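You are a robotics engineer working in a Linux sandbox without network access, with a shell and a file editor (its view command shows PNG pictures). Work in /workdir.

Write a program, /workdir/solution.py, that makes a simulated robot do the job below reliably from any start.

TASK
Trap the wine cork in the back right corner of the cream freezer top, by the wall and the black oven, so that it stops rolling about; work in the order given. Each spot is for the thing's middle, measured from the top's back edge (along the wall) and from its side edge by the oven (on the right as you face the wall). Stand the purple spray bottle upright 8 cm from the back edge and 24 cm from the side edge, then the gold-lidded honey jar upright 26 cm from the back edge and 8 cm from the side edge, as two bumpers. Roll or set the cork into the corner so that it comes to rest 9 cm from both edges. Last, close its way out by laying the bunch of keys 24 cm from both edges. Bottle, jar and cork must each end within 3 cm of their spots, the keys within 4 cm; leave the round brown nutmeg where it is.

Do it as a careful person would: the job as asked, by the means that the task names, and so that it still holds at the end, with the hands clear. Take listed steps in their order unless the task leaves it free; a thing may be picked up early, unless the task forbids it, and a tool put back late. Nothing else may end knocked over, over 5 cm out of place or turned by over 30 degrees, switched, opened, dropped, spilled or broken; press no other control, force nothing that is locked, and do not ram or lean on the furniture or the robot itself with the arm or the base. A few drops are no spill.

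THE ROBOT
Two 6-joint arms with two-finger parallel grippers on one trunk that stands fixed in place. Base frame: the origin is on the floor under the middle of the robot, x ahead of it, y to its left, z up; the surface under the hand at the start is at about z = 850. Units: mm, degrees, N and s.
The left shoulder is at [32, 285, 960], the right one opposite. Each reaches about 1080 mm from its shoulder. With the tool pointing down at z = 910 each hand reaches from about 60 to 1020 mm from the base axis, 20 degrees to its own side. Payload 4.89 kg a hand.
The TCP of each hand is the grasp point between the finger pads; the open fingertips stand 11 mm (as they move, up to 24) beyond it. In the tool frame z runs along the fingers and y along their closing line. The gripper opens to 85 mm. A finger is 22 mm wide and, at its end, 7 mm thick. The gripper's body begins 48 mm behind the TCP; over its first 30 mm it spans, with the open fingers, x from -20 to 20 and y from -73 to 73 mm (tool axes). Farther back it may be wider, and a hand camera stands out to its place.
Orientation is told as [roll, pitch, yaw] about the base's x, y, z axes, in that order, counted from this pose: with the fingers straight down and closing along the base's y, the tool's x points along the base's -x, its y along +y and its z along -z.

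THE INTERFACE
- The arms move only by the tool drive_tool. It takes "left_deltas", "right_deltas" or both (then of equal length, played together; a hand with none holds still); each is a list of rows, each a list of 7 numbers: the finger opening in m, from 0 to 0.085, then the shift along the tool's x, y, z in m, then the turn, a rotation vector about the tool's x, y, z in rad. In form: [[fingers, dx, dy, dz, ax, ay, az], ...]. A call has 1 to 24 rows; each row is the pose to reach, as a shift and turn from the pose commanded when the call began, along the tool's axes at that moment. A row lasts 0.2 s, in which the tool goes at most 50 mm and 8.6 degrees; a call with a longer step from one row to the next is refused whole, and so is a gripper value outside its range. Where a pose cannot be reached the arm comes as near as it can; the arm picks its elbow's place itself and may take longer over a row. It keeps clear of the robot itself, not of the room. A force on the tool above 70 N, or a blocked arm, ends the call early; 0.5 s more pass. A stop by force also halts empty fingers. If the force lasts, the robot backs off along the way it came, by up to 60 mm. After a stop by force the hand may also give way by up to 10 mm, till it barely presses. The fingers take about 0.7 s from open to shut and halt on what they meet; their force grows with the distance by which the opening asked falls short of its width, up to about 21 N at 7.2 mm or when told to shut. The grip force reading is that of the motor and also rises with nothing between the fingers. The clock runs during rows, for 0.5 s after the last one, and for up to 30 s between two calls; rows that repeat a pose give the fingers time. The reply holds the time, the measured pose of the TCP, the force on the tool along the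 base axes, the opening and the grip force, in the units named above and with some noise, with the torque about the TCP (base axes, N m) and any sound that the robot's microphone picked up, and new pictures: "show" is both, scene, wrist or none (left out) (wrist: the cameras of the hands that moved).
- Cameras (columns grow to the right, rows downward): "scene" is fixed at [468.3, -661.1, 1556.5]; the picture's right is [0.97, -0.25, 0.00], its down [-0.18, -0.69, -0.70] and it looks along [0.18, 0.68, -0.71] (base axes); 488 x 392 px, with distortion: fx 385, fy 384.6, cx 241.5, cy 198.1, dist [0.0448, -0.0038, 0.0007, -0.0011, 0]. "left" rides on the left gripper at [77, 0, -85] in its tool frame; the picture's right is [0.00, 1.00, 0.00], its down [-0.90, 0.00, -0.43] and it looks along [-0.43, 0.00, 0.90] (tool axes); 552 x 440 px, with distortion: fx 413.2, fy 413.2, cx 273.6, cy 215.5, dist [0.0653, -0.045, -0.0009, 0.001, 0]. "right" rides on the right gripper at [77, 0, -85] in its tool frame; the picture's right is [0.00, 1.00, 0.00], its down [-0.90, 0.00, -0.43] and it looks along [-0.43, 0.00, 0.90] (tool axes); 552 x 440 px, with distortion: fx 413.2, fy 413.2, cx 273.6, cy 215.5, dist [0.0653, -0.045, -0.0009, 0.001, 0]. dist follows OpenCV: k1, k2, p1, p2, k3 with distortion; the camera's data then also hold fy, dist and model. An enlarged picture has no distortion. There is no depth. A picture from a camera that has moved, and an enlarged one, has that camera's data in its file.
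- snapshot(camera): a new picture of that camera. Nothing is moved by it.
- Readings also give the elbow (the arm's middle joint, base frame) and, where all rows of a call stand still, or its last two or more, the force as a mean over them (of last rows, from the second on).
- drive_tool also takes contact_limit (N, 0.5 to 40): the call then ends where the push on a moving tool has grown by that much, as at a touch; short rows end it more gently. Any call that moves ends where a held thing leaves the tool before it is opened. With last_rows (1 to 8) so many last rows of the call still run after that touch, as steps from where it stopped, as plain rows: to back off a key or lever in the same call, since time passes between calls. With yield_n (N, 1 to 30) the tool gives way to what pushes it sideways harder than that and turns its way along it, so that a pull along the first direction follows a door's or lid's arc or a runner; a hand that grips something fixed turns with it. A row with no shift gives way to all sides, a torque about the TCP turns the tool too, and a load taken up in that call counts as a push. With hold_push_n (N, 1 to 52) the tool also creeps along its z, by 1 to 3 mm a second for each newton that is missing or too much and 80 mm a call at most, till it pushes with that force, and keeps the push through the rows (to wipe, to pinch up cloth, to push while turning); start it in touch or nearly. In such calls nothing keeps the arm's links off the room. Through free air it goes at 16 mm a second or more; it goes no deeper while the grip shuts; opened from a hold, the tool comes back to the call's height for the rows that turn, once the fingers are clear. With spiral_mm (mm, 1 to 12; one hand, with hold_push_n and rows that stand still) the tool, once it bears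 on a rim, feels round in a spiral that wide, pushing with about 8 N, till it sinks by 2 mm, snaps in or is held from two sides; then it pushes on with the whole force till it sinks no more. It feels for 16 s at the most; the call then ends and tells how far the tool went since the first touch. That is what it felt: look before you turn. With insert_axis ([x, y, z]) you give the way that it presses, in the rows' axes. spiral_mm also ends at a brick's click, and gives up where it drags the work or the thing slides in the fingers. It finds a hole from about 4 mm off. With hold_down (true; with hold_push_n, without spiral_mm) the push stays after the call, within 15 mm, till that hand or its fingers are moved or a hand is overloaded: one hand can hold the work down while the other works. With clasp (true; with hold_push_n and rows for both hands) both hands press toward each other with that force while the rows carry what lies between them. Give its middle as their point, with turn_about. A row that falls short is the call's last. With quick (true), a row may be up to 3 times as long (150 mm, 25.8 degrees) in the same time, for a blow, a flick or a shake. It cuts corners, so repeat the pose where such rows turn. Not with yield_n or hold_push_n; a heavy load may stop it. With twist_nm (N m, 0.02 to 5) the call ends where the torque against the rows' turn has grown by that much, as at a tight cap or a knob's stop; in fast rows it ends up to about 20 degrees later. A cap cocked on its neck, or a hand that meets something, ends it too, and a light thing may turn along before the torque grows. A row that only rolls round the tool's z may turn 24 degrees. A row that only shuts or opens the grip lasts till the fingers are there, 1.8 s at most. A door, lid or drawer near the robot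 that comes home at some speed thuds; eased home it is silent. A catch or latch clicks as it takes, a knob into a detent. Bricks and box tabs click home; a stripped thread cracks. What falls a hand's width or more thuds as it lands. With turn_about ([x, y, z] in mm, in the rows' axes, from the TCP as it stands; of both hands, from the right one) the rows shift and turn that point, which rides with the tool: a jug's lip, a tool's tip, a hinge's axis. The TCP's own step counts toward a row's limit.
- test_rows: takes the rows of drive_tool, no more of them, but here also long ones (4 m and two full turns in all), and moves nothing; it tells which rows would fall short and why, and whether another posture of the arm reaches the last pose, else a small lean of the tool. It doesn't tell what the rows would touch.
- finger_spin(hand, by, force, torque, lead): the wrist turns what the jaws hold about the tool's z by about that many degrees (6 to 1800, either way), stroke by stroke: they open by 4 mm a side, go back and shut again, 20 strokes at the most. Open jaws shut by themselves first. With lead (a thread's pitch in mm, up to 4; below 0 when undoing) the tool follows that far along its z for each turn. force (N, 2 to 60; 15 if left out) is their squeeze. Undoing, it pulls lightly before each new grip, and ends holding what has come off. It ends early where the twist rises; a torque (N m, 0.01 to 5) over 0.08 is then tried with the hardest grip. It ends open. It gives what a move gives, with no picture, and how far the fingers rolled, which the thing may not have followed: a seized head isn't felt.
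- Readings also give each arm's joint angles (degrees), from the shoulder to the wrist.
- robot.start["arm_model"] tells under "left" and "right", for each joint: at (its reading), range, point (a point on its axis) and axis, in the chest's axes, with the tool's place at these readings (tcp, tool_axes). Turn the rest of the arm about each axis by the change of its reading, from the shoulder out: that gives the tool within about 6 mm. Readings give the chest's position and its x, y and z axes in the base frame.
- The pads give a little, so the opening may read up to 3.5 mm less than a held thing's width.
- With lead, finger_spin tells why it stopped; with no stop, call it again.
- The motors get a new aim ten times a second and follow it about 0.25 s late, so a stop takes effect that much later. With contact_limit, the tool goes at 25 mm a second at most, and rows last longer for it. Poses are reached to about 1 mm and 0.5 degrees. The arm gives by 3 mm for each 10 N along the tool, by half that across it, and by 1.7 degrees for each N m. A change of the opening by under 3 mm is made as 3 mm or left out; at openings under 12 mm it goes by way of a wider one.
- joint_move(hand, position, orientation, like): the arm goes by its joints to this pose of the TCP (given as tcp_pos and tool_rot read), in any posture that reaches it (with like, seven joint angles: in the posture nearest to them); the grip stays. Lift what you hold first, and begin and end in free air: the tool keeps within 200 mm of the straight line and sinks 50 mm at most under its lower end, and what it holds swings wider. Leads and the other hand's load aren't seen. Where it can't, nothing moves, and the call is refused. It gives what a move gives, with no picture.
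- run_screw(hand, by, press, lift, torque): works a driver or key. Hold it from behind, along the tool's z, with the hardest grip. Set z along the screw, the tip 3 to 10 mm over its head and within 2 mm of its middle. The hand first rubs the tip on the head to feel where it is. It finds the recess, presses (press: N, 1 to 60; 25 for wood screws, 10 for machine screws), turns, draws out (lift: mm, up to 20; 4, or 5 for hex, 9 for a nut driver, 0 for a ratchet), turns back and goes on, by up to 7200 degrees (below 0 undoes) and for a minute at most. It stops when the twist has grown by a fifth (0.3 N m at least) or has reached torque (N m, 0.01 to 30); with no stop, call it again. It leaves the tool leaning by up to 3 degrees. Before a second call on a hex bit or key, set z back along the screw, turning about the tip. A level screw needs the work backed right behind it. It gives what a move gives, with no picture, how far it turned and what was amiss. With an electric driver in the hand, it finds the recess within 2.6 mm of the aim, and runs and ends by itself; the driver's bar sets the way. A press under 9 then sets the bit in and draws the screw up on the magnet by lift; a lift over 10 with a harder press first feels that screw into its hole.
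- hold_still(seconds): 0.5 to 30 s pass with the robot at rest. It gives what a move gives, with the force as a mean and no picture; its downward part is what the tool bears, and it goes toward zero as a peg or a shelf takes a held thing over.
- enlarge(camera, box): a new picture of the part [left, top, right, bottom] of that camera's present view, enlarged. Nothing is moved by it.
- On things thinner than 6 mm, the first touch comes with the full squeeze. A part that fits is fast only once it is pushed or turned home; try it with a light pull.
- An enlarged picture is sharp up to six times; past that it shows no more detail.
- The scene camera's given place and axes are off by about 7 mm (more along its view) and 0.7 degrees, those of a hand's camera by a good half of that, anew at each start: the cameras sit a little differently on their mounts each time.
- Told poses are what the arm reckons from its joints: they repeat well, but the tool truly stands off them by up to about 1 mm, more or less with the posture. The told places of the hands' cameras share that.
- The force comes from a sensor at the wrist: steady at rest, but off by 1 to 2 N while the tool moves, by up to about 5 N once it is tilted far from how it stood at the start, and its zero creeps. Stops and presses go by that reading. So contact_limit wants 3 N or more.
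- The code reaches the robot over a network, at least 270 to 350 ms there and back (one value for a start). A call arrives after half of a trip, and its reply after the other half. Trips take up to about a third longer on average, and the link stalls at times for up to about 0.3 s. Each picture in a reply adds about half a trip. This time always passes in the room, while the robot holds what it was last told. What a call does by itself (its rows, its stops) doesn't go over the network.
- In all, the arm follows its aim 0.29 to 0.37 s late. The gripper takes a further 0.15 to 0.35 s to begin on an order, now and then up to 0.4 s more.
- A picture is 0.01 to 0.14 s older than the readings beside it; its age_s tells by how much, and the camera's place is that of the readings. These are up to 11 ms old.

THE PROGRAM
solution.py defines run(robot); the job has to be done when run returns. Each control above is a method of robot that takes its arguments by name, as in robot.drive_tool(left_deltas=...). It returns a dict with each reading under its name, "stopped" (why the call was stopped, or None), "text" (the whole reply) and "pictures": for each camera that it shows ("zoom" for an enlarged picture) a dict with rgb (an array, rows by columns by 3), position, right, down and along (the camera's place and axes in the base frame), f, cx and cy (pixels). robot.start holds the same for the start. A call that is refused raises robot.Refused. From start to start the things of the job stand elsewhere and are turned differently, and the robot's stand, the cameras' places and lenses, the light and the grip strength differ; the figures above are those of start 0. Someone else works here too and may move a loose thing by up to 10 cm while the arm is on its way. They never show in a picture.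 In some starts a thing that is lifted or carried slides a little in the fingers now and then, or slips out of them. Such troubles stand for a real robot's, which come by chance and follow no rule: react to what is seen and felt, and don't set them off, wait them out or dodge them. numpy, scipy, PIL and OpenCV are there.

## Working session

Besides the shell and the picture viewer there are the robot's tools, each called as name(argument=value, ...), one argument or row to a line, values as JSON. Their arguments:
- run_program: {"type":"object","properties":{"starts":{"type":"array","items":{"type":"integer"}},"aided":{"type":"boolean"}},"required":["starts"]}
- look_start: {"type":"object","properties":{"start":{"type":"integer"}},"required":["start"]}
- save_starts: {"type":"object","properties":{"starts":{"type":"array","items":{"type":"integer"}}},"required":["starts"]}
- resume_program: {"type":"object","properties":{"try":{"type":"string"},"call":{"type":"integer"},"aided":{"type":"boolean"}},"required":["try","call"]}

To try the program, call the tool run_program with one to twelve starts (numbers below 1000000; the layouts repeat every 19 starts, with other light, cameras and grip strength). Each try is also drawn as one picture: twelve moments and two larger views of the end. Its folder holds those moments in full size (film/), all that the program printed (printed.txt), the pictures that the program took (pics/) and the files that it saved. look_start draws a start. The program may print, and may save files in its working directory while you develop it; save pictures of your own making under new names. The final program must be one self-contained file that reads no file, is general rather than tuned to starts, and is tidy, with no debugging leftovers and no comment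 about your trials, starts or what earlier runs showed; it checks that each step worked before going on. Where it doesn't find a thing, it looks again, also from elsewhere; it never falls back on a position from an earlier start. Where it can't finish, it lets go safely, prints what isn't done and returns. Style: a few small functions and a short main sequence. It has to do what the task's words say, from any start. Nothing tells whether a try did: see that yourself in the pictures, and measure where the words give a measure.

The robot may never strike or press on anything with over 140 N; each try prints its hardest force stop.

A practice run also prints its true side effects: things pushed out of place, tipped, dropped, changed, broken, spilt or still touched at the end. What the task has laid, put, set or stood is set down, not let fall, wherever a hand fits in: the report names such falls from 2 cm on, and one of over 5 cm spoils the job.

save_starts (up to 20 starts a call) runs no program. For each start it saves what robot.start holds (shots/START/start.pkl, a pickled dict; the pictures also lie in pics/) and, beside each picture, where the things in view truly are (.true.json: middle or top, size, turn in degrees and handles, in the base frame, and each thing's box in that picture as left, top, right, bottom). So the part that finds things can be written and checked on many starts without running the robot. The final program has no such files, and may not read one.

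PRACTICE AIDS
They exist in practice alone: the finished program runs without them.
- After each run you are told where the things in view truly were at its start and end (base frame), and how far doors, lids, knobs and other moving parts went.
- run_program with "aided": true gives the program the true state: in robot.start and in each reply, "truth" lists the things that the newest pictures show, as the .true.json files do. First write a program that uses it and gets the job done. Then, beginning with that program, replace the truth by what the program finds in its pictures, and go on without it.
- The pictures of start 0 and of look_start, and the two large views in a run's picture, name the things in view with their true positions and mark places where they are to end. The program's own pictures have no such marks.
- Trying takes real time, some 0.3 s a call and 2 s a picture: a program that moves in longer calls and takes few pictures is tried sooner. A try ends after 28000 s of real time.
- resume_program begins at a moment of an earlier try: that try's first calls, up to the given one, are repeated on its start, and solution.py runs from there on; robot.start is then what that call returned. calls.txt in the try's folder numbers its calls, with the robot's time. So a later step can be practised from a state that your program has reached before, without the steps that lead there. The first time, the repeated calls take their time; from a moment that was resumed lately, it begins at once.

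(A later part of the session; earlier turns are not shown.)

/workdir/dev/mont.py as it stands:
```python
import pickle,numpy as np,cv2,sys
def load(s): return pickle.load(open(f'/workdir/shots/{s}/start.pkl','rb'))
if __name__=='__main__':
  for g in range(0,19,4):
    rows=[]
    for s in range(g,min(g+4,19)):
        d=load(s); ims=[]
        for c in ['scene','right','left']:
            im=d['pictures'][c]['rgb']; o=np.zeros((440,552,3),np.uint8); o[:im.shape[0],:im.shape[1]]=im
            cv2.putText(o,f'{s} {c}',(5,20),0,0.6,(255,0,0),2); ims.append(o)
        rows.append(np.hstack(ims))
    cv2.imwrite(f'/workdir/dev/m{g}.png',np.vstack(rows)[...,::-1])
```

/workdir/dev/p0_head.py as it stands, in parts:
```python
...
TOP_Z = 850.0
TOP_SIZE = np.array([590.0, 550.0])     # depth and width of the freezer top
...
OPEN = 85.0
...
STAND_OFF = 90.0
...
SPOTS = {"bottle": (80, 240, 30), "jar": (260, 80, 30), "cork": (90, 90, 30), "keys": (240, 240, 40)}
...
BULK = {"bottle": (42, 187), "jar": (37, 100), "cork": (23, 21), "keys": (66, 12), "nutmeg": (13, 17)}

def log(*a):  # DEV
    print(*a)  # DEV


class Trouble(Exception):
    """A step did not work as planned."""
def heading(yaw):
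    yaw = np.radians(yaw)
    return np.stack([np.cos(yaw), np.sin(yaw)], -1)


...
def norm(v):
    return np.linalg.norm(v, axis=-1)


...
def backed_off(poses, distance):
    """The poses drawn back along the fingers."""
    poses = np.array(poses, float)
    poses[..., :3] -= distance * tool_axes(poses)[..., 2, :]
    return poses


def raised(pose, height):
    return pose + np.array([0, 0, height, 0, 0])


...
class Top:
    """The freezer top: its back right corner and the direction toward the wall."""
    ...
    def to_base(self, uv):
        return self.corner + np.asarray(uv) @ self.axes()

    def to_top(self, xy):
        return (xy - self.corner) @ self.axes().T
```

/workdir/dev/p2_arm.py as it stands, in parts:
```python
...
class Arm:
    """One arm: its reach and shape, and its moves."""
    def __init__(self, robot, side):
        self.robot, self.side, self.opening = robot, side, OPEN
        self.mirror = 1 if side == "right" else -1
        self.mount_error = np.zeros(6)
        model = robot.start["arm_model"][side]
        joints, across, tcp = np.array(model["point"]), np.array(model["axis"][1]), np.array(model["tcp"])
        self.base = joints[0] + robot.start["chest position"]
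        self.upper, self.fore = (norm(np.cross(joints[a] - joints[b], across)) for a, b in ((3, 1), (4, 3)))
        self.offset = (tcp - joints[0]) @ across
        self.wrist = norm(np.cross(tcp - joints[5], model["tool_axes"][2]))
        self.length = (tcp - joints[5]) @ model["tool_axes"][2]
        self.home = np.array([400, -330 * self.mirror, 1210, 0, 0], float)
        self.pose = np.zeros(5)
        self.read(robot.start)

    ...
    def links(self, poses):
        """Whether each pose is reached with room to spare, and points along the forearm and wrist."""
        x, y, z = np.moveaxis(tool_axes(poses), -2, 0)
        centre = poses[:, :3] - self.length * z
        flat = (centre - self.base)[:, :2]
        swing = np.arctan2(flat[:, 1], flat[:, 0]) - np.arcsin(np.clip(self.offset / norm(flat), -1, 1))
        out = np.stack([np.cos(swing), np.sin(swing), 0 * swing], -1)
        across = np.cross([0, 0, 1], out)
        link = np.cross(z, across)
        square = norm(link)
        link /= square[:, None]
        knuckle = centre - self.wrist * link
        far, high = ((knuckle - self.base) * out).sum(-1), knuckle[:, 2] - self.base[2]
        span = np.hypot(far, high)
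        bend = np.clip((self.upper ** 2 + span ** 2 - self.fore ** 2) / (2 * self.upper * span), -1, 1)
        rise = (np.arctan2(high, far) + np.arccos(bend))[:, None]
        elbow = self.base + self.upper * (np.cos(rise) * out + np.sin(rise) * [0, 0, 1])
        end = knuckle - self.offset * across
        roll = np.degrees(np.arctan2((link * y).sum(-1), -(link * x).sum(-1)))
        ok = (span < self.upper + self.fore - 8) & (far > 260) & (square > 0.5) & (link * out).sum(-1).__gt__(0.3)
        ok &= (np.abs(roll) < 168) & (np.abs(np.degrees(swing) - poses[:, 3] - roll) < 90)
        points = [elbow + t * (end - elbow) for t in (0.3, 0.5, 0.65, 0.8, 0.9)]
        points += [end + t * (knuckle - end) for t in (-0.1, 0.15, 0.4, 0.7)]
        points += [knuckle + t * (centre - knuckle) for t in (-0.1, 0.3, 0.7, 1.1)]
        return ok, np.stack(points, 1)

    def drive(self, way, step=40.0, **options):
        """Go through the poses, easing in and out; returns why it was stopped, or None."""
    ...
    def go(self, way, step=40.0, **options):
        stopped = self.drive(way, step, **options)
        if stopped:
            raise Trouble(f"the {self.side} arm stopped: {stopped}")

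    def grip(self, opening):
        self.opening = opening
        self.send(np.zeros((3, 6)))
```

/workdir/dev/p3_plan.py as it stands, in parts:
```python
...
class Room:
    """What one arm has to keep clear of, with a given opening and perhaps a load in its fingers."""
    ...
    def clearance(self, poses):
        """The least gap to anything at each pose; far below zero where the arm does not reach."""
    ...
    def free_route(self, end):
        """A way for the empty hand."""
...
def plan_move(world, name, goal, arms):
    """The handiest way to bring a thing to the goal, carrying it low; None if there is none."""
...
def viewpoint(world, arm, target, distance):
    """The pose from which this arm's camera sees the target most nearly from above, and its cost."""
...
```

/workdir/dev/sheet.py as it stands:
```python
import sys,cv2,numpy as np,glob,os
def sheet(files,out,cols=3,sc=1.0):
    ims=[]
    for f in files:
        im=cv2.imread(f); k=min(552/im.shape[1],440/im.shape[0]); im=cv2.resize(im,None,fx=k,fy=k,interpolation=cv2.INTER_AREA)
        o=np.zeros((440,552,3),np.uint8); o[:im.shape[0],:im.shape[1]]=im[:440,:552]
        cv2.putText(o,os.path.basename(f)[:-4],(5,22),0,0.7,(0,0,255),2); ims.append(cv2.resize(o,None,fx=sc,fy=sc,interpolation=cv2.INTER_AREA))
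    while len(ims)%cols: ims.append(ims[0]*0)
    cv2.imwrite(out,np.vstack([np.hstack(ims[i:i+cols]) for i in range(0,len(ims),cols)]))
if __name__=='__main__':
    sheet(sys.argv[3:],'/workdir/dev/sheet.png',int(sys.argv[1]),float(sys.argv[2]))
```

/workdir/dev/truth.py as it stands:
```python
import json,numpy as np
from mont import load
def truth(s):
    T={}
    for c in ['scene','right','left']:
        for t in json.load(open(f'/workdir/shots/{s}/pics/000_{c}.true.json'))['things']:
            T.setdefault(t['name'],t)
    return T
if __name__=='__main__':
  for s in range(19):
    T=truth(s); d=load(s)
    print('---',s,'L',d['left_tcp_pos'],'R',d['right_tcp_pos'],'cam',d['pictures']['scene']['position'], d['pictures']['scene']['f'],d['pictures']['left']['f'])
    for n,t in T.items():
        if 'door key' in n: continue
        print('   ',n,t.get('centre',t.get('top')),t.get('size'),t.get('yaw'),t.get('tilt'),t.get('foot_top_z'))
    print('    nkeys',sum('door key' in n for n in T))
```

```bash
cd /workdir; cat > dev/aided_main.py <<'E'
import pickle
NAMES={'spray bottle':'bottle','honey jar':'jar','cork':'cork','key bunch':'keys','nutmeg':'nutmeg'}
class World:
    def __init__(self,robot):
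        self.robot=robot; self.arms=[Arm(robot,'left'),Arm(robot,'right')]; self.places={}; self.shots=[]; self.T={}
        self.update(robot.start)
    def update(self,r):
        tr=r['truth']
        if isinstance(tr,dict): tr=[t for v in tr.values() for t in (v if isinstance(v,list) else [])]
        for t in tr:
            self.T[t['name']]=t
            if t['name']=='freezer top': self.top=Top(np.array(t['top'][:2])+[406.3,18],45.)
            n=NAMES.get(t['name'])
            if not n: continue
            c=np.array(t['centre'][:2]); y=t['yaw']
            p={'bottle':[*(c+2.5*heading(y)),y+180],'cork':[*c,y+90],'keys':[*(c+9*heading(y)),y+180]}.get(n,[*c,0])
            if n in self.places and norm(self.places[n][:2]-p[:2])>3: log('   moved',n,np.round(self.places[n]),'->',np.round(p),t['tilt'],t['foot_top_z'])
            self.places[n]=np.array(p,float)
    def snap(self,arm,tag):
        r=self.robot.snapshot(camera=arm.side); self.update(r)
        self.shots.append(dict(tag=tag,side=arm.side,opening=arm.width,pose=arm.pose,pic=r['pictures'][arm.side],truth=dict(self.T),seen=[t['name'] for t in r['truth']],places=dict(self.places),corner=self.top.corner))
    def travel(self,arm,pose):
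        for o in self.arms:
            if o is not arm and norm(o.pose-o.home)>20: o.go(Room(self,o).free_route(o.home))
        arm.go(Room(self,arm).free_route(pose))
    def look(self,arm,name,tag):
        for d in (230,200,170):
            p,c=viewpoint(self,arm,[*self.places[name][:2],TOP_Z+BULK[name][1]],d+(70 if BULK[name][1]<50 else 0))
            if c<1e9: break
        self.travel(arm,p); self.snap(arm,tag+' '+name)
def survey(w):
    c=w.top.to_base(-TOP_SIZE/2)
    for a in w.arms: a.go([[*a.pose[:2],1200,0,0]]); a.go([a.home])
    for a in w.arms:
        m=a.mirror
        for k,(dx,dy,z,yaw,tilt) in enumerate([(-120,-40,1290,0,-15),(-100,-60,1230,-90,-10),(-60,20,1220,100,-10),(-90,0,1200,165,-15),(110,-20,1100,10,0)]):
            p=np.array([c[0]+dx,c[1]+dy*m,z,yaw*m,tilt])
            while Room(w,a).clearance(p[None])[0]<30: p[:2]+=0.02*(a.base[:2]-p[:2])
            a.go([p]) if k and k<4 else w.travel(a,p)
            w.snap(a,f'survey {k}')
        a.go([a.home])
def move(w,name):
    goal=w.top.to_base([-SPOTS[name][0],-SPOTS[name][1]])
    plan=plan_move(w,name,goal,w.arms); arm=plan.arm
    for k in range(4):
        w.look(arm,name,'look'); plan=plan_move(w,name,goal,w.arms); arm=plan.arm
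        was=w.places[name]
        w.travel(arm,backed_off(plan.pick,STAND_OFF)); w.snap(arm,'hover '+name)
        if norm(was[:2]-w.places[name][:2])<4: break
    arm.opening=plan.grip.opening
    arm.go([backed_off(plan.pick,35)],20)
    w.snap(arm,'near '+name)
    if norm(was[:2]-w.places[name][:2])>4: raise Trouble('moved late')
    arm.go([plan.pick],5,contact_limit=6)
    arm.grip(0)
    w.snap(arm,'held '+name)
    try:
        arm.go(plan.carry[:1],10)
        w.snap(arm,'lifted '+name)
        arm.go(plan.carry[1:],20)
        w.snap(arm,'carried '+name)
        arm.drive([raised(plan.put,-3)],2.5,contact_limit=4)
    finally:
        w.snap(arm,'down '+name)
        arm.grip(plan.grip.opening)
        arm.go([backed_off(arm.pose,STAND_OFF)],20)
        arm.opening=OPEN
    w.look(arm,name,'check')
    log('RESULT',name,np.round(w.top.to_top(w.places[name][:2])))
def run(robot):
    w=World(robot)
    try:
        survey(w)
        for n in SPOTS:
            for k in range(3):
                try:
                    move(w,n); break
                except Trouble as e:
                    log('TROUBLE',n,e)
                    for a in w.arms: a.opening=OPEN
        for a in w.arms: w.travel(a,a.home)
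    finally:
        pickle.dump(w.shots,open('shots.pkl','wb'))
E
cat dev/p0_head.py dev/p2_arm.py dev/p3_plan.py dev/aided_main.py > solution.py
```

```text
(no output)
```

run_program(
  starts=[0,5],
  aided=true,
)

```text
start 0: the program crashed; ended at 9 s after 4 calls; force stops 0; side effects: none; picture: runs/003_start0/film.png
truly, at the start (base frame, mm): spray bottle middle [830.0, -195.0, 943.0], turned -38.0 degrees; freezer top top [661.0, -39.0, 850.0], turned -135.0 degrees; honey jar middle [553.0, -182.0, 900.0], turned -147.0 degrees; cork middle [692.0, -106.0, 860.0], turned 2.0 degrees; key bunch middle [755.0, 177.0, 856.0], turned -99.0 degrees; spray trigger middle [806.0, -177.0, 991.0], turned to -0.0 degrees (shut 0.0, open 20.0); nutmeg middle [704.0, -244.0, 858.0], turned -135.0 degrees; eighth door key middle [719.0, 146.0, 855.0], turned to 0.0 degrees (shut -14.0, open 14.0); seventh door key middle [718.0, 153.0, 851.0], turned to 0.0 degrees (shut -14.0, open 14.0); fifth door key middle [742.0, 121.0, 855.0], turned to 0.0 degrees (shut -14.0, open 14.0); sixth door key middle [754.0, 120.0, 858.0], turned to 0.0 degrees (shut -14.0, open 14.0); fourth door key middle [749.0, 120.0, 851.0], turned to 0.0 degrees (shut -14.0, open 14.0); third door key middle [783.0, 154.0, 858.0], turned to -0.0 degrees (shut -14.0, open 14.0); second door key middle [782.0, 138.0, 855.0], turned to -0.0 degrees (shut -14.0, open 14.0); first door key middle [784.0, 147.0, 851.0], turned to 0.0 degrees (shut -14.0, open 14.0)
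truly, at the end (base frame, mm): spray bottle middle [830.0, -195.0, 943.0], turned -38.0 degrees; freezer top top [661.0, -39.0, 850.0], turned -135.0 degrees; honey jar middle [553.0, -182.0, 900.0], turned -147.0 degrees; cork middle [692.0, -106.0, 860.0], turned 2.0 degrees; key bunch middle [755.0, 177.0, 856.0], turned -99.0 degrees
truly, parts that move: spray trigger turns from 0 (shut) to 20 (open) degrees: -0 at the start, -0 to -0 on the way, -0 at the end; eighth door key turns from -14 (shut) to 14 (open) degrees: 0 at the start, 0 to 0 on the way, 0 at the end; seventh door key turns from -14 (shut) to 14 (open) degrees: 0 at the start, 0 to 0 on the way, 0 at the end; fifth door key turns from -14 (shut) to 14 (open) degrees: 0 at the start, 0 to 0 on the way, 0 at the end; sixth door key turns from -14 (shut) to 14 (open) degrees: 0 at the start, 0 to 0 on the way, 0 at the end; fourth door key turns from -14 (shut) to 14 (open) degrees: 0 at the start, 0 to 0 on the way, 0 at the end; third door key turns from -14 (shut) to 14 (open) degrees: -0 at the start, -0 to -0 on the way, -0 at the end; second door key turns from -14 (shut) to 14 (open) degrees: -0 at the start, -0 to -0 on the way, -0 at the end
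left 5 [ 527.4  187.5 1199.6    0.    -0. ] w 85.2 ff 0.0 F [-0.2, 0.2, -0.8] T [-0.02, -0.05, 0.0] stop None t 1.9
left 8 [ 4.0000e+02  3.2980e+02  1.2108e+03 -0.0000e+00 -1.0000e-01] w 85.2 ff 0.0 F [-0.1, -0.1, -0.3] T [0.05, -0.03, 0.0] stop None t 4.6
right 5 [ 5.5940e+02 -2.1820e+02  1.2002e+03  2.0000e-01  1.0000e-01] w 85.2 ff 0.1 F [-0.4, -0.4, -0.4] T [0.09, -0.04, -0.01] stop None t 6.6
right 8 [ 4.0010e+02 -3.2940e+02  1.2106e+03 -3.0000e-01  1.0000e-01] w 85.2 ff 0.1 F [0.4, 0.0, 0.1] T [0.03, 0.05, 0.0] stop None t 9.2
Traceback (most recent call last):
  File "solution.py", line 459, in run
    survey(w)
    ~~~~~~^^^
  File "solution.py", line 425, in survey
    a.go([p]) if k and k<4 else w.travel(a,p)
                                ~~~~~~~~^^^^^
  File "solution.py", line 411, in travel
    arm.go(Room(self,arm).free_route(pose))
           ~~~~~~~~~~~~~~~~~~~~~~~~~^^^^^^
  File "solution.py", line 266, in free_route
    raise Trouble(f"no free way for the {self.arm.side} arm")
<run_path>.Trouble: no free way for the left arm

start 5: the program crashed; ended at 10 s after 4 calls; force stops 0; side effects: none; picture: runs/003_start5/film.png
truly, at the start (base frame, mm): spray bottle middle [973.0, -13.0, 943.0], turned -97.0 degrees; freezer top top [732.0, -39.0, 850.0], turned -135.0 degrees; honey jar middle [585.0, -112.0, 900.0], turned -118.0 degrees; cork middle [643.0, 64.0, 860.0], turned -138.0 degrees; key bunch middle [774.0, 171.0, 856.0], turned -82.0 degrees; nutmeg middle [786.0, -233.0, 858.0], turned -135.0 degrees; seventh door key middle [745.0, 137.0, 851.0], turned to 0.0 degrees (shut -14.0, open 14.0); eighth door key middle [748.0, 131.0, 855.0], turned to 0.0 degrees (shut -14.0, open 14.0); fifth door key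 middle [778.0, 114.0, 855.0], turned to 0.0 degrees (shut -14.0, open 14.0); sixth door key middle [789.0, 117.0, 858.0], turned to 0.0 degrees (shut -14.0, open 14.0); fourth door key middle [784.0, 115.0, 851.0], turned to 0.0 degrees (shut -14.0, open 14.0); third door key middle [807.0, 157.0, 858.0], turned to -0.0 degrees (shut -14.0, open 14.0); second door key middle [811.0, 142.0, 855.0], turned to -0.0 degrees (shut -14.0, open 14.0); first door key middle [810.0, 152.0, 851.0], turned to 0.0 degrees (shut -14.0, open 14.0)
truly, at the end (base frame, mm): spray bottle middle [973.0, -13.0, 943.0], turned -97.0 degrees; freezer top top [732.0, -39.0, 850.0], turned -135.0 degrees; honey jar middle [585.0, -112.0, 900.0], turned -118.0 degrees; cork middle [643.0, 64.0, 860.0], turned -138.0 degrees; key bunch middle [774.0, 171.0, 856.0], turned -82.0 degrees
truly, parts that move: seventh door key turns from -14 (shut) to 14 (open) degrees: 0 at the start, 0 to 0 on the way, 0 at the end; eighth door key turns from -14 (shut) to 14 (open) degrees: 0 at the start, 0 to 0 on the way, 0 at the end; fifth door key turns from -14 (shut) to 14 (open) degrees: 0 at the start, 0 to 0 on the way, 0 at the end; sixth door key turns from -14 (shut) to 14 (open) degrees: 0 at the start, 0 to 0 on the way, 0 at the end; fourth door key turns from -14 (shut) to 14 (open) degrees: 0 at the start, 0 to 0 on the way, 0 at the end; third door key turns from -14 (shut) to 14 (open) degrees: -0 at the start, -0 to -0 on the way, -0 at the end; second door key turns from -14 (shut) to 14 (open) degrees: -0 at the start, -0 to -0 on the way, -0 at the end; first door key turns from -14 (shut) to 14 (open) degrees: 0 at the start, 0 to 0 on the way, 0 at the end
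left 6 [ 529.7  181.7 1199.9    0.     0. ] w 85.2 ff 0.1 F [-0.1, -0.6, -0.6] T [0.09, 0.0, -0.01] stop None t 2.1
left 8 [ 400.5  330.  1210.2    0.    -0. ] w 85.2 ff 0.1 F [0.1, -0.6, -0.3] T [0.09, 0.02, -0.01] stop None t 4.7
right 6 [ 5.8830e+02 -2.1700e+02  1.1998e+03 -1.0000e-01 -1.0000e-01] w 85.2 ff 0.1 F [0.3, 0.1, -0.2] T [-0.03, 0.03, -0.01] stop None t 6.9
right 9 [ 4.0040e+02 -3.3040e+02  1.2099e+03 -1.0000e-01  0.0000e+00] w 85.2 ff 0.1 F [0.6, -0.3, -0.1] T [0.04, 0.09, 0.01] stop None t 9.8
Traceback (most recent call last):
  File "solution.py", line 459, in run
    survey(w)
    ~~~~~~^^^
  File "solution.py", line 425, in survey
    a.go([p]) if k and k<4 else w.travel(a,p)
                                ~~~~~~~~^^^^^
  File "solution.py", line 411, in travel
    arm.go(Room(self,arm).free_route(pose))
           ~~~~~~~~~~~~~~~~~~~~~~~~~^^^^^^
  File "solution.py", line 266, in free_route
    raise Trouble(f"no free way for the {self.arm.side} arm")
<run_path>.Trouble: no free way for the left arm
```

```bash
cd /workdir; sed -i 's/(far > 260)/(far > 200)/; s/np.array(\[400, -330/np.array([420, -330/; s/(link \* out).sum(-1).__gt__(0.3)/((link * out).sum(-1) > 0.3)/' dev/p2_arm.py
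sed -i 's/^def log(\*a):  # DEV/np.set_printoptions(suppress=True, linewidth=200)  # DEV\ndef log(*a):  # DEV/' dev/p0_head.py
cat > dev/mock.py <<'E'
import sys,runpy,io,contextlib,os,time
from truth import *
from scipy.spatial.transform import Rotation as Rot
D=np.diag([-1.,1,-1])
class Mock:
    def __init__(s,i):
        s.start=load(i); s.tr=list(truth(i).values()); s.start['truth']=s.tr; s.r=dict(s.start); s.n=0; s.rows=0; s.held=None
    def drive_tool(s,**k):
        h='left' if 'left_deltas' in k else 'right'; rows=np.array(k[h+'_deltas']); s.n+=1; s.rows+=len(rows)
        assert 1<=len(rows)<=24
        pr=np.vstack([np.zeros(6),rows[:,1:]]); assert np.linalg.norm(np.diff(pr[:,:3],axis=0),axis=1).max()<0.05
        Q=Rot.from_rotvec(pr[:,3:]); assert np.degrees((Q[:-1].inv()*Q[1:]).magnitude()).max()<8.6
        R=Rot.from_euler('xyz',s.r[h+'_tool_rot'],degrees=True).as_matrix()@D
        s.r[h+'_tcp_pos']=list(s.r[h+'_tcp_pos']+R@rows[-1,1:4]*1000)
        s.r[h+'_tool_rot']=list(Rot.from_matrix(R@Rot.from_rotvec(rows[-1,4:]).as_matrix()@D).as_euler('xyz',degrees=True))
        p=np.array(s.r[h+'_tcp_pos'])
        if rows[-1,0]==0 and s.held is None:
            s.held=min([t for t in s.tr if t['name'] in('spray bottle','honey jar','cork','key bunch')],key=lambda t:np.linalg.norm(t['centre'][:2]-p[:2]))
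        if rows[-1,0]>0: s.held=None
        if s.held: s.held['centre'][:2]=p[:2]
        s.r[h+'_grip_width']=rows[-1,0]*1000
        return dict(s.r)
    def snapshot(s,camera): return dict(s.r)
if __name__=='__main__':
    os.chdir('/tmp')
    for i in map(int,sys.argv[1:]):
        m=Mock(i); b=io.StringIO(); t=time.time()
        with contextlib.redirect_stdout(b): runpy.run_path('/workdir/solution.py')['run'](m)
        print(i,m.n,m.rows,round(time.time()-t,1),[l for l in b.getvalue().split('\n') if 'TROUBLE' in l])
E
cat dev/p0_head.py dev/p2_arm.py dev/p3_plan.py dev/aided_main.py > solution.py; cd dev; python3 mock.py $(seq 0 18) 2>&1 | tail -30
```

```text
0 72 779 1.9 []
1 71 753 1.2 []
2 73 750 1.2 []
3 73 783 1.2 []
4 74 800 0.9 []
5 72 798 2.5 []
6 71 763 1.0 []
7 72 756 1.5 []
8 71 752 1.3 []
9 69 740 1.4 []
10 72 781 2.8 []
11 73 795 1.2 []
12 71 747 1.2 []
13 71 745 1.6 []
14 74 799 1.6 []
15 72 755 1.3 []
16 71 775 1.2 []
17 75 786 1.3 []
18 72 745 1.6 []
```

run_program(
  starts=[0,5],
  aided=true,
)

```text
start 0: the program ran to its end; ended at 262 s after 114 calls; force stops 0; side effects: none; picture: runs/004_start0/film.png
truly, at the start (base frame, mm): spray bottle middle [830.0, -195.0, 943.0], turned -38.0 degrees; freezer top top [661.0, -39.0, 850.0], turned -135.0 degrees; honey jar middle [553.0, -182.0, 900.0], turned -147.0 degrees; cork middle [692.0, -106.0, 860.0], turned 2.0 degrees; key bunch middle [755.0, 177.0, 856.0], turned -99.0 degrees; spray trigger middle [806.0, -177.0, 991.0], turned to -0.0 degrees (shut 0.0, open 20.0); nutmeg middle [704.0, -244.0, 858.0], turned -135.0 degrees; eighth door key middle [719.0, 146.0, 855.0], turned to 0.0 degrees (shut -14.0, open 14.0); seventh door key middle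 [718.0, 153.0, 851.0], turned to 0.0 degrees (shut -14.0, open 14.0); fifth door key middle [742.0, 121.0, 855.0], turned to 0.0 degrees (shut -14.0, open 14.0); sixth door key middle [754.0, 120.0, 858.0], turned to 0.0 degrees (shut -14.0, open 14.0); fourth door key middle [749.0, 120.0, 851.0], turned to 0.0 degrees (shut -14.0, open 14.0); third door key middle [783.0, 154.0, 858.0], turned to -0.0 degrees (shut -14.0, open 14.0); second door key middle [782.0, 138.0, 855.0], turned to -0.0 degrees (shut -14.0, open 14.0); first door key middle [784.0, 147.0, 851.0], turned to 0.0 degrees (shut -14.0, open 14.0)
truly, at the end (base frame, mm): spray bottle middle [839.0, 92.0, 943.0], turned 5.0 degrees; freezer top top [661.0, -39.0, 850.0], turned -135.0 degrees; honey jar middle [828.0, -148.0, 900.0], turned -153.0 degrees; cork middle [932.0, -27.0, 861.0], turned -145.0 degrees; key bunch middle [730.0, -13.0, 856.0], turned -105.0 degrees
truly, parts that move: spray trigger turns from 0 (shut) to 20 (open) degrees: -0 at the start, -0 to -0 on the way, -0 at the end; eighth door key turns from -14 (shut) to 14 (open) degrees: 0 at the start, 0 to 0 on the way, -0 at the end; seventh door key turns from -14 (shut) to 14 (open) degrees: 0 at the start, -0.2 to 0 on the way, -0.2 at the end; fifth door key turns from -14 (shut) to 14 (open) degrees: 0 at the start, 0 to 0 on the way, 0 at the end; sixth door key turns from -14 (shut) to 14 (open) degrees: 0 at the start, 0 to 0 on the way, 0 at the end; fourth door key turns from -14 (shut) to 14 (open) degrees: 0 at the start, 0 to 0 on the way, 0 at the end; third door key turns from -14 (shut) to 14 (open) degrees: -0 at the start, -0 to -0 on the way, -0 at the end; second door key turns from -14 (shut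) to 14 (open) degrees: -0 at the start, -0 to -0 on the way, 0 at the end
35.7 1061.3 -149.8  -24.7] w 85.2 ff 0.1 F [0.1, 1.1, -0.1] T [-0.13, 0.0, -0.05] stop None t 208.2
   moved cork [940. -21. -55.] -> [932. -27. -55.] 70 [848.0, 874.0]
RESULT cork [-100.  -91.]
plan keys left cost 71 grip 0 [757. 192. 876.  81.   5.] [734.   2. 876.  75.   5.] vias 1 of 24
right 13 [ 655.9 -190.2 1138.   -71.7  -11.9] w 85.2 ff 0.1 F [-0.4, 0.7, -0.8] T [-0.08, -0.06, 0.0] stop None t 212.4
right 12 [ 420.1 -329.3 1211.5    0.2   -0.2] w 85.2 ff 0.1 F [0.8, 1.1, -0.3] T [-0.15, 0.09, -0.02] stop None t 215.8
left 13 [ 576.9  259.9 1129.9   77.2  -14.3] w 85.2 ff 0.0 F [-0.2, 0.5, 0.2] T [-0.09, -0.02, 0.02] stop None t 219.4
left 13 [ 731.7  190.8 1053.   135.1  -24.9] w 85.2 ff 0.1 F [-0.1, 1.1, 0.6] T [-0.18, 0.05, -0.06] stop None t 223.1
plan keys left cost 71 grip 0 [757. 192. 876.  81.   5.] [734.   2. 876.  75.   5.] vias 1 of 24
left 12 [756.7 183.6 966.1  80.9   4.6] w 85.2 ff 0.0 F [-0.3, -0.4, -0.4] T [0.09, -0.06, 0.04] stop None t 227.2
left 6 [756.7 189.4 911.2  80.9   5.1] w 50.5 ff 0.1 F [-0.3, 0.2, -0.4] T [-0.01, -0.07, 0.03] stop None t 230.0
left 8 [757.5 191.9 876.   80.9   5.1] w 50.5 ff 0.0 F [-0.2, 0.0, 0.7] T [0.03, -0.04, 0.04] stop None t 233.2
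left 3 [757.4 191.9 876.1  80.9   5.1] w 28.0 ff 21.3 F [-0.2, 0.4, 0.4] T [0.0, -0.01, 0.03] stop None t 235.2
left 3 [757.2 192.3 904.5  81.3   4.9] w 28.0 ff 21.2 F [-0.3, 0.1, -1.6] T [0.04, -0.07, 0.01] stop None t 237.5
left 17 [733.8   3.  904.4  75.    5.1] w 28.0 ff 20.9 F [-0.2, -0.4, -1.3] T [0.12, -0.05, 0.03] stop None t 242.5
   moved keys [754. 168.  82.] -> [729. -21.  75.] 0 [878.0, 890.0]
left 13 [734.    2.4 876.1  75.    5.1] w 28.0 ff 20.5 F [0.3, -0.4, -0.3] T [0.1, -0.02, 0.02] stop stopped in row 13 (left hand): the force on the tool changed by as much as was asked; the commanded pose now lies on the row's line, as far along as the tool got t 247.0
left 3 [734.    2.4 876.2  75.    5.1] w 50.5 ff 0.0 F [-0.1, -0.9, -0.5] T [0.13, -0.04, 0.03] stop None t 249.8
left 8 [732.2  -5.2 965.9  75.    5.1] w 50.5 ff 0.1 F [-0.2, -0.1, -0.5] T [0.06, -0.05, 0.01] stop None t 252.5
left 8 [ 736.4    8.5 1052.2   75.   -25.2] w 85.2 ff 0.0 F [-0.2, 0.0, -0.3] T [-0.05, 0.02, -0.01] stop None t 255.2
RESULT keys [-241. -240.]
left 15 [ 419.7  330.3 1209.4   -0.2    0. ] w 85.2 ff 0.0 F [-0.2, -0.3, -0.3] T [0.06, -0.05, 0.01] stop None t 259.8
right 4 [ 420.1 -330.2 1210.4   -0.    -0.2] w 85.2 ff 0.0 F [-0.4, 0.1, 0.2] T [-0.01, -0.08, 0.0] stop None t 261.7

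start 5: the program crashed; ended at 24 s after 10 calls; force stops 0; side effects: none; picture: runs/004_start5/film.png
truly, at the start (base frame, mm): spray bottle middle [973.0, -13.0, 943.0], turned -97.0 degrees; freezer top top [732.0, -39.0, 850.0], turned -135.0 degrees; honey jar middle [585.0, -112.0, 900.0], turned -118.0 degrees; cork middle [643.0, 64.0, 860.0], turned -138.0 degrees; key bunch middle [774.0, 171.0, 856.0], turned -82.0 degrees; nutmeg middle [786.0, -233.0, 858.0], turned -135.0 degrees; seventh door key middle [745.0, 137.0, 851.0], turned to 0.0 degrees (shut -14.0, open 14.0); eighth door key middle [748.0, 131.0, 855.0], turned to 0.0 degrees (shut -14.0, open 14.0); fifth door key middle [778.0, 114.0, 855.0], turned to 0.0 degrees (shut -14.0, open 14.0); sixth door key middle [789.0, 117.0, 858.0], turned to 0.0 degrees (shut -14.0, open 14.0); fourth door key middle [784.0, 115.0, 851.0], turned to 0.0 degrees (shut -14.0, open 14.0); third door key middle [807.0, 157.0, 858.0], turned to -0.0 degrees (shut -14.0, open 14.0); second door key middle [811.0, 142.0, 855.0], turned to -0.0 degrees (shut -14.0, open 14.0); first door key middle [810.0, 152.0, 851.0], turned to 0.0 degrees (shut -14.0, open 14.0)
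truly, at the end (base frame, mm): spray bottle middle [973.0, -13.0, 943.0], turned -97.0 degrees; freezer top top [732.0, -39.0, 850.0], turned -135.0 degrees; honey jar middle [585.0, -112.0, 900.0], turned -118.0 degrees; cork middle [643.0, 64.0, 860.0], turned -138.0 degrees; key bunch middle [774.0, 171.0, 856.0], turned -82.0 degrees; eighth door key middle [748.0, 131.0, 855.0], turned to 0.0 degrees (shut -14.0, open 14.0); seventh door key middle [745.0, 137.0, 851.0], turned to 0.0 degrees (shut -14.0, open 14.0); fifth door key middle [778.0, 114.0, 855.0], turned to 0.0 degrees (shut -14.0, open 14.0); sixth door key middle [789.0, 117.0, 858.0], turned to 0.0 degrees (shut -14.0, open 14.0); fourth door key middle [784.0, 115.0, 851.0], turned to 0.0 degrees (shut -14.0, open 14.0); second door key middle [811.0, 142.0, 855.0], turned to -0.0 degrees (shut -14.0, open 14.0); third door key middle [807.0, 157.0, 858.0], turned to -0.0 degrees (shut -14.0, open 14.0); first door key middle [810.0, 152.0, 851.0], turned to 0.0 degrees (shut -14.0, open 14.0)
truly, parts that move: seventh door key turns from -14 (shut) to 14 (open) degrees: 0 at the start, 0 to 0 on the way, 0 at the end; eighth door key turns from -14 (shut) to 14 (open) degrees: 0 at the start, 0 to 0 on the way, 0 at the end; fifth door key turns from -14 (shut) to 14 (open) degrees: 0 at the start, 0 to 0 on the way, 0 at the end; sixth door key turns from -14 (shut) to 14 (open) degrees: 0 at the start, 0 to 0 on the way, 0 at the end; fourth door key turns from -14 (shut) to 14 (open) degrees: 0 at the start, 0 to 0 on the way, 0 at the end; third door key turns from -14 (shut) to 14 (open) degrees: -0 at the start, -0 to -0 on the way, -0 at the end; second door key turns from -14 (shut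) to 14 (open) degrees: -0 at the start, -0 to -0 on the way, -0 at the end; first door key turns from -14 (shut) to 14 (open) degrees: 0 at the start, 0 to 0 on the way, 0 at the end
left 6 [ 529.7  181.7 1199.9    0.     0. ] w 85.2 ff 0.1 F [-0.1, -0.6, -0.6] T [0.09, 0.0, -0.01] stop None t 2.1
left 8 [ 420.3  329.6 1210.4   -0.     0.1] w 85.2 ff 0.1 F [0.1, -0.6, -0.3] T [0.09, 0.01, -0.01] stop None t 4.7
right 6 [ 588.3 -217.1 1200.2   -0.1   -0.1] w 85.2 ff 0.1 F [0.3, 0.0, -0.3] T [-0.02, 0.04, -0.01] stop None t 6.9
right 9 [ 421.  -330.3 1209.3   -0.1    0. ] w 85.2 ff 0.1 F [0.6, -0.3, -0.1] T [0.04, 0.09, 0.01] stop None t 9.8
left 11 [ 552.1   52.6 1289.1   -0.1  -14.8] w 85.2 ff 0.1 F [0.2, -1.0, 0.0] T [0.14, 0.08, -0.06] stop None t 13.2
left 16 [ 634.7   25.1 1229.8   90.3  -10. ] w 85.2 ff 0.0 F [-0.9, -0.8, -0.1] T [0.11, -0.1, 0.02] stop None t 18.0
left 16 [ 630.1    3.4 1223.6   -8.4   -9.5] w 85.2 ff 0.1 F [0.1, -1.1, 0.0] T [0.17, 0.04, -0.05] stop None t 22.9
left 15 [ 630.3    3.4 1223.4   -8.4   -9.5] w 85.2 ff 0.1 F [0.2, -0.9, -0.3] T [0.13, 0.06, -0.04] stop None t 24.2
Traceback (most recent call last):
  File "solution.py", line 460, in run
    survey(w)
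    ~~~~~~^^^
  File "solution.py", line 426, in survey
    a.go([p]) if k and k<4 else w.travel(a,p)
    ~~~~^^^^^
  File "solution.py", line 186, in go
    raise Trouble(f"the {self.side} arm stopped: {stopped}")
<run_path>.Trouble: the left arm stopped: fell short
```

```bash
cd /workdir/runs/004_start0; ls; sed -n '/^plan bottle/,/RESULT cork/p' printed.txt | sed 's/ T \[[^]]*\]//; s/: the force on the tool.*got//' | cut -c1-150; python3 /workdir/dev/sheet.py 6 0.6 $(ls pics/*.png | grep -v 000_)
```

```text
calls.txt
film
film.png
pics
printed.txt
shots.pkl
solution.py
plan bottle right cost 51 grip 0 [ 832. -197. 1020.  -38.   20.] [ 841.   92. 1020.    5.   20.] vias 0 of 467
right 21 [ 816.4 -168.7 1156.8  119.9  -24.9] w 85.2 ff 0.0 F [0.2, -0.8, 0.5] stop None t 81.9
plan bottle right cost 51 grip 0 [ 832. -197. 1020.  -38.   20.] [ 841.   92. 1020.    5.   20.] vias 0 of 467
right 14 [ 740.2 -140.6 1116.    40.     5.5] w 85.2 ff 0.1 F [-0.7, 0.2, 0.4] stop None t 86.4
right 13 [ 808.1 -177.5 1105.1  -38.3   20.3] w 85.2 ff 0.0 F [0.2, -0.7, 0.4] stop None t 90.1
right 6 [ 821.4 -189.3 1053.3  -37.8   19.9] w 70.0 ff 0.0 F [0.0, 0.0, 0.6] stop None t 92.9
right 8 [ 832.6 -197.2 1019.5  -37.8   19.9] w 70.0 ff 0.0 F [0.0, -0.1, 0.9] stop None t 96.1
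right 3 [ 832.7 -197.1 1019.7  -38.3   19.9] w 22.0 ff 20.6 F [0.4, -0.3, 0.5] stop None t 98.3
right 3 [ 832.  -196.1 1047.6  -37.8   20.1] w 22.0 ff 20.8 F [0.1, 0.0, -2.7] stop None t 100.5
right 18 [ 840.5   91.9 1047.8    5.1   19.8] w 22.0 ff 21.0 F [0.0, -0.1, -2.5] stop None t 105.8
   moved bottle [ 832. -196.  142.] -> [839.  91. 185.] 0 [877.0, 1063.0]
right 13 [ 841.7   92.5 1020.     5.1   19.8] w 22.0 ff 20.3 F [-0.1, 0.6, -1.4] stop stopped in row 13 (right hand) t 110.1
right 3 [ 841.2   92.8 1019.8    5.    20. ] w 70.0 ff 0.1 F [0.4, 0.5, 0.8] stop None t 113.1
right 8 [ 810.4   89.2 1104.4    5.    20. ] w 70.0 ff 0.1 F [0.6, 0.2, -0.3] stop None t 115.7
right 22 [ 824.4   64.1 1157.8 -119.9  -25.4] w 85.2 ff 0.1 F [-0.8, 0.9, -0.7] stop None t 121.1
RESULT bottle [ -80. -240.]
plan jar right cost 9 grip 0 [ 553. -182.  938.    0.    0.] [ 827. -148.  938.   -5.    0.] vias 2 of 1616
right 14 [ 536.  -209.2 1070.5 -120.3  -25.2] w 85.2 ff 0.2 F [-0.1, 1.3, 0.0] stop None t 125.9
plan jar right cost 9 grip 0 [ 553. -182.  938.    0.    0.] [ 827. -148.  938.   -5.    0.] vias 2 of 1616
right 21 [ 553.6 -182.3 1027.7    0.2   -0.2] w 85.2 ff 0.2 F [0.0, 0.0, 0.2] stop None t 132.1
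right 6 [ 553.1 -181.9  973.     0.2   -0.2] w 85.2 ff 0.0 F [0.2, 0.3, 0.6] stop None t 134.9
right 8 [ 552.5 -182.   938.2   -0.3    0.3] w 85.2 ff 0.1 F [0.4, 0.2, 0.0] stop None t 138.0
right 3 [ 552.4 -182.   938.5   -0.3    0.3] w 64.5 ff 20.9 F [1.0, 0.8, 0.2] stop None t 140.9
right 3 [ 553.3 -182.2  965.2    0.1   -0.2] w 60.5 ff 20.2 F [-0.1, -0.1, -6.3] stop None t 143.6
right 15 [678.4 -10.7 967.   17.3   0.2] w 60.5 ff 20.7 F [-0.7, 0.4, -5.4] stop None t 148.3
right 14 [ 826.5 -148.3  967.2   -4.9    0. ] w 60.5 ff 20.6 F [0.2, 0.5, -6.0] stop None t 152.2
   moved jar [ 554. -183.    0.] -> [ 827. -149.    0.] 0 [874.0, 974.0]
right 13 [ 826.9 -148.1  943.1   -5.3    0. ] w 60.5 ff 20.2 F [-0.4, 0.1, -4.2] stop stopped in row 12 (right hand) t 156.1
right 3 [ 827.  -148.1  943.2   -5.3    0. ] w 85.2 ff 0.0 F [-0.2, 0.1, 0.1] stop None t 158.6
right 8 [ 826.6 -147.9 1033.2   -5.3    0. ] w 85.2 ff 0.1 F [0.0, -0.2, -0.4] stop None t 161.3
right 18 [ 818.2 -179.1 1070.7 -104.9  -24.8] w 85.2 ff 0.0 F [-0.3, 0.7, -0.7] stop None t 165.9
RESULT jar [-259.  -79.]
plan cork right cost 52 grip 0 [ 695. -106.  874.    2.    0.] [ 935.  -25.  876. -145.  -15.] vias 0 of 281
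right 7 [ 684.2 -136.5 1060.8 -105.   -25.5] w 85.2 ff 0.1 F [-0.4, 1.1, -0.8] stop None t 169.2
plan cork right cost 52 grip 0 [ 695. -106.  874.    2.    0.] [ 935.  -25.  876. -145.  -15.] vias 0 of 281
right 19 [ 694.5 -106.1  964.6    2.1   -0.2] w 85.2 ff 0.1 F [0.0, 0.2, -0.4] stop None t 174.8
right 6 [ 694.8 -106.1  908.5    2.1    0. ] w 66.0 ff 0.1 F [-0.2, 0.4, 0.2] stop None t 177.7
right 7 [ 695.  -106.1  873.8    2.1   -0.1] w 66.0 ff 0.0 F [-0.2, 0.4, 1.0] stop None t 180.8
right 3 [ 695.1 -106.2  873.9    2.1    0. ] w 42.0 ff 20.5 F [0.1, 0.5, 1.1] stop None t 183.6
right 3 [ 695.1 -105.3  902.3    1.7    0. ] w 42.0 ff 20.9 F [-0.2, 0.4, -0.4] stop None t 185.8
right 17 [818.9 -64.1 902.6 -74.   -7.8] w 42.0 ff 21.5 F [-0.6, 0.7, -0.8] stop None t 190.7
right 16 [ 934.3  -24.4  904.  -145.2  -15.1] w 42.0 ff 20.6 F [-0.7, 0.7, -0.3] stop None t 195.0
   moved cork [ 692. -106.   92.] -> [940. -21. -55.] 15 [879.0, 905.0]
right 13 [ 935.   -24.6  875.6 -145.   -15.1] w 42.0 ff 21.2 F [0.3, 0.7, 1.3] stop stopped in row 13 (right hand) t 199.6
right 3 [ 935.   -24.6  875.6 -145.   -15.1] w 66.0 ff 0.0 F [-0.1, 0.7, 0.4] stop None t 202.4
right 8 [ 915.8  -38.1  962.3 -145.   -15.2] w 66.0 ff 0.1 F [0.4, 0.5, -0.5] stop None t 205.0
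right 11 [ 913.1  -35.7 1061.3 -149.8  -24.7] w 85.2 ff 0.1 F [0.1, 1.1, -0.1] stop None t 208.2
   moved cork [940. -21. -55.] -> [932. -27. -55.] 70 [848.0, 874.0]
RESULT cork [-100.  -91.]
```

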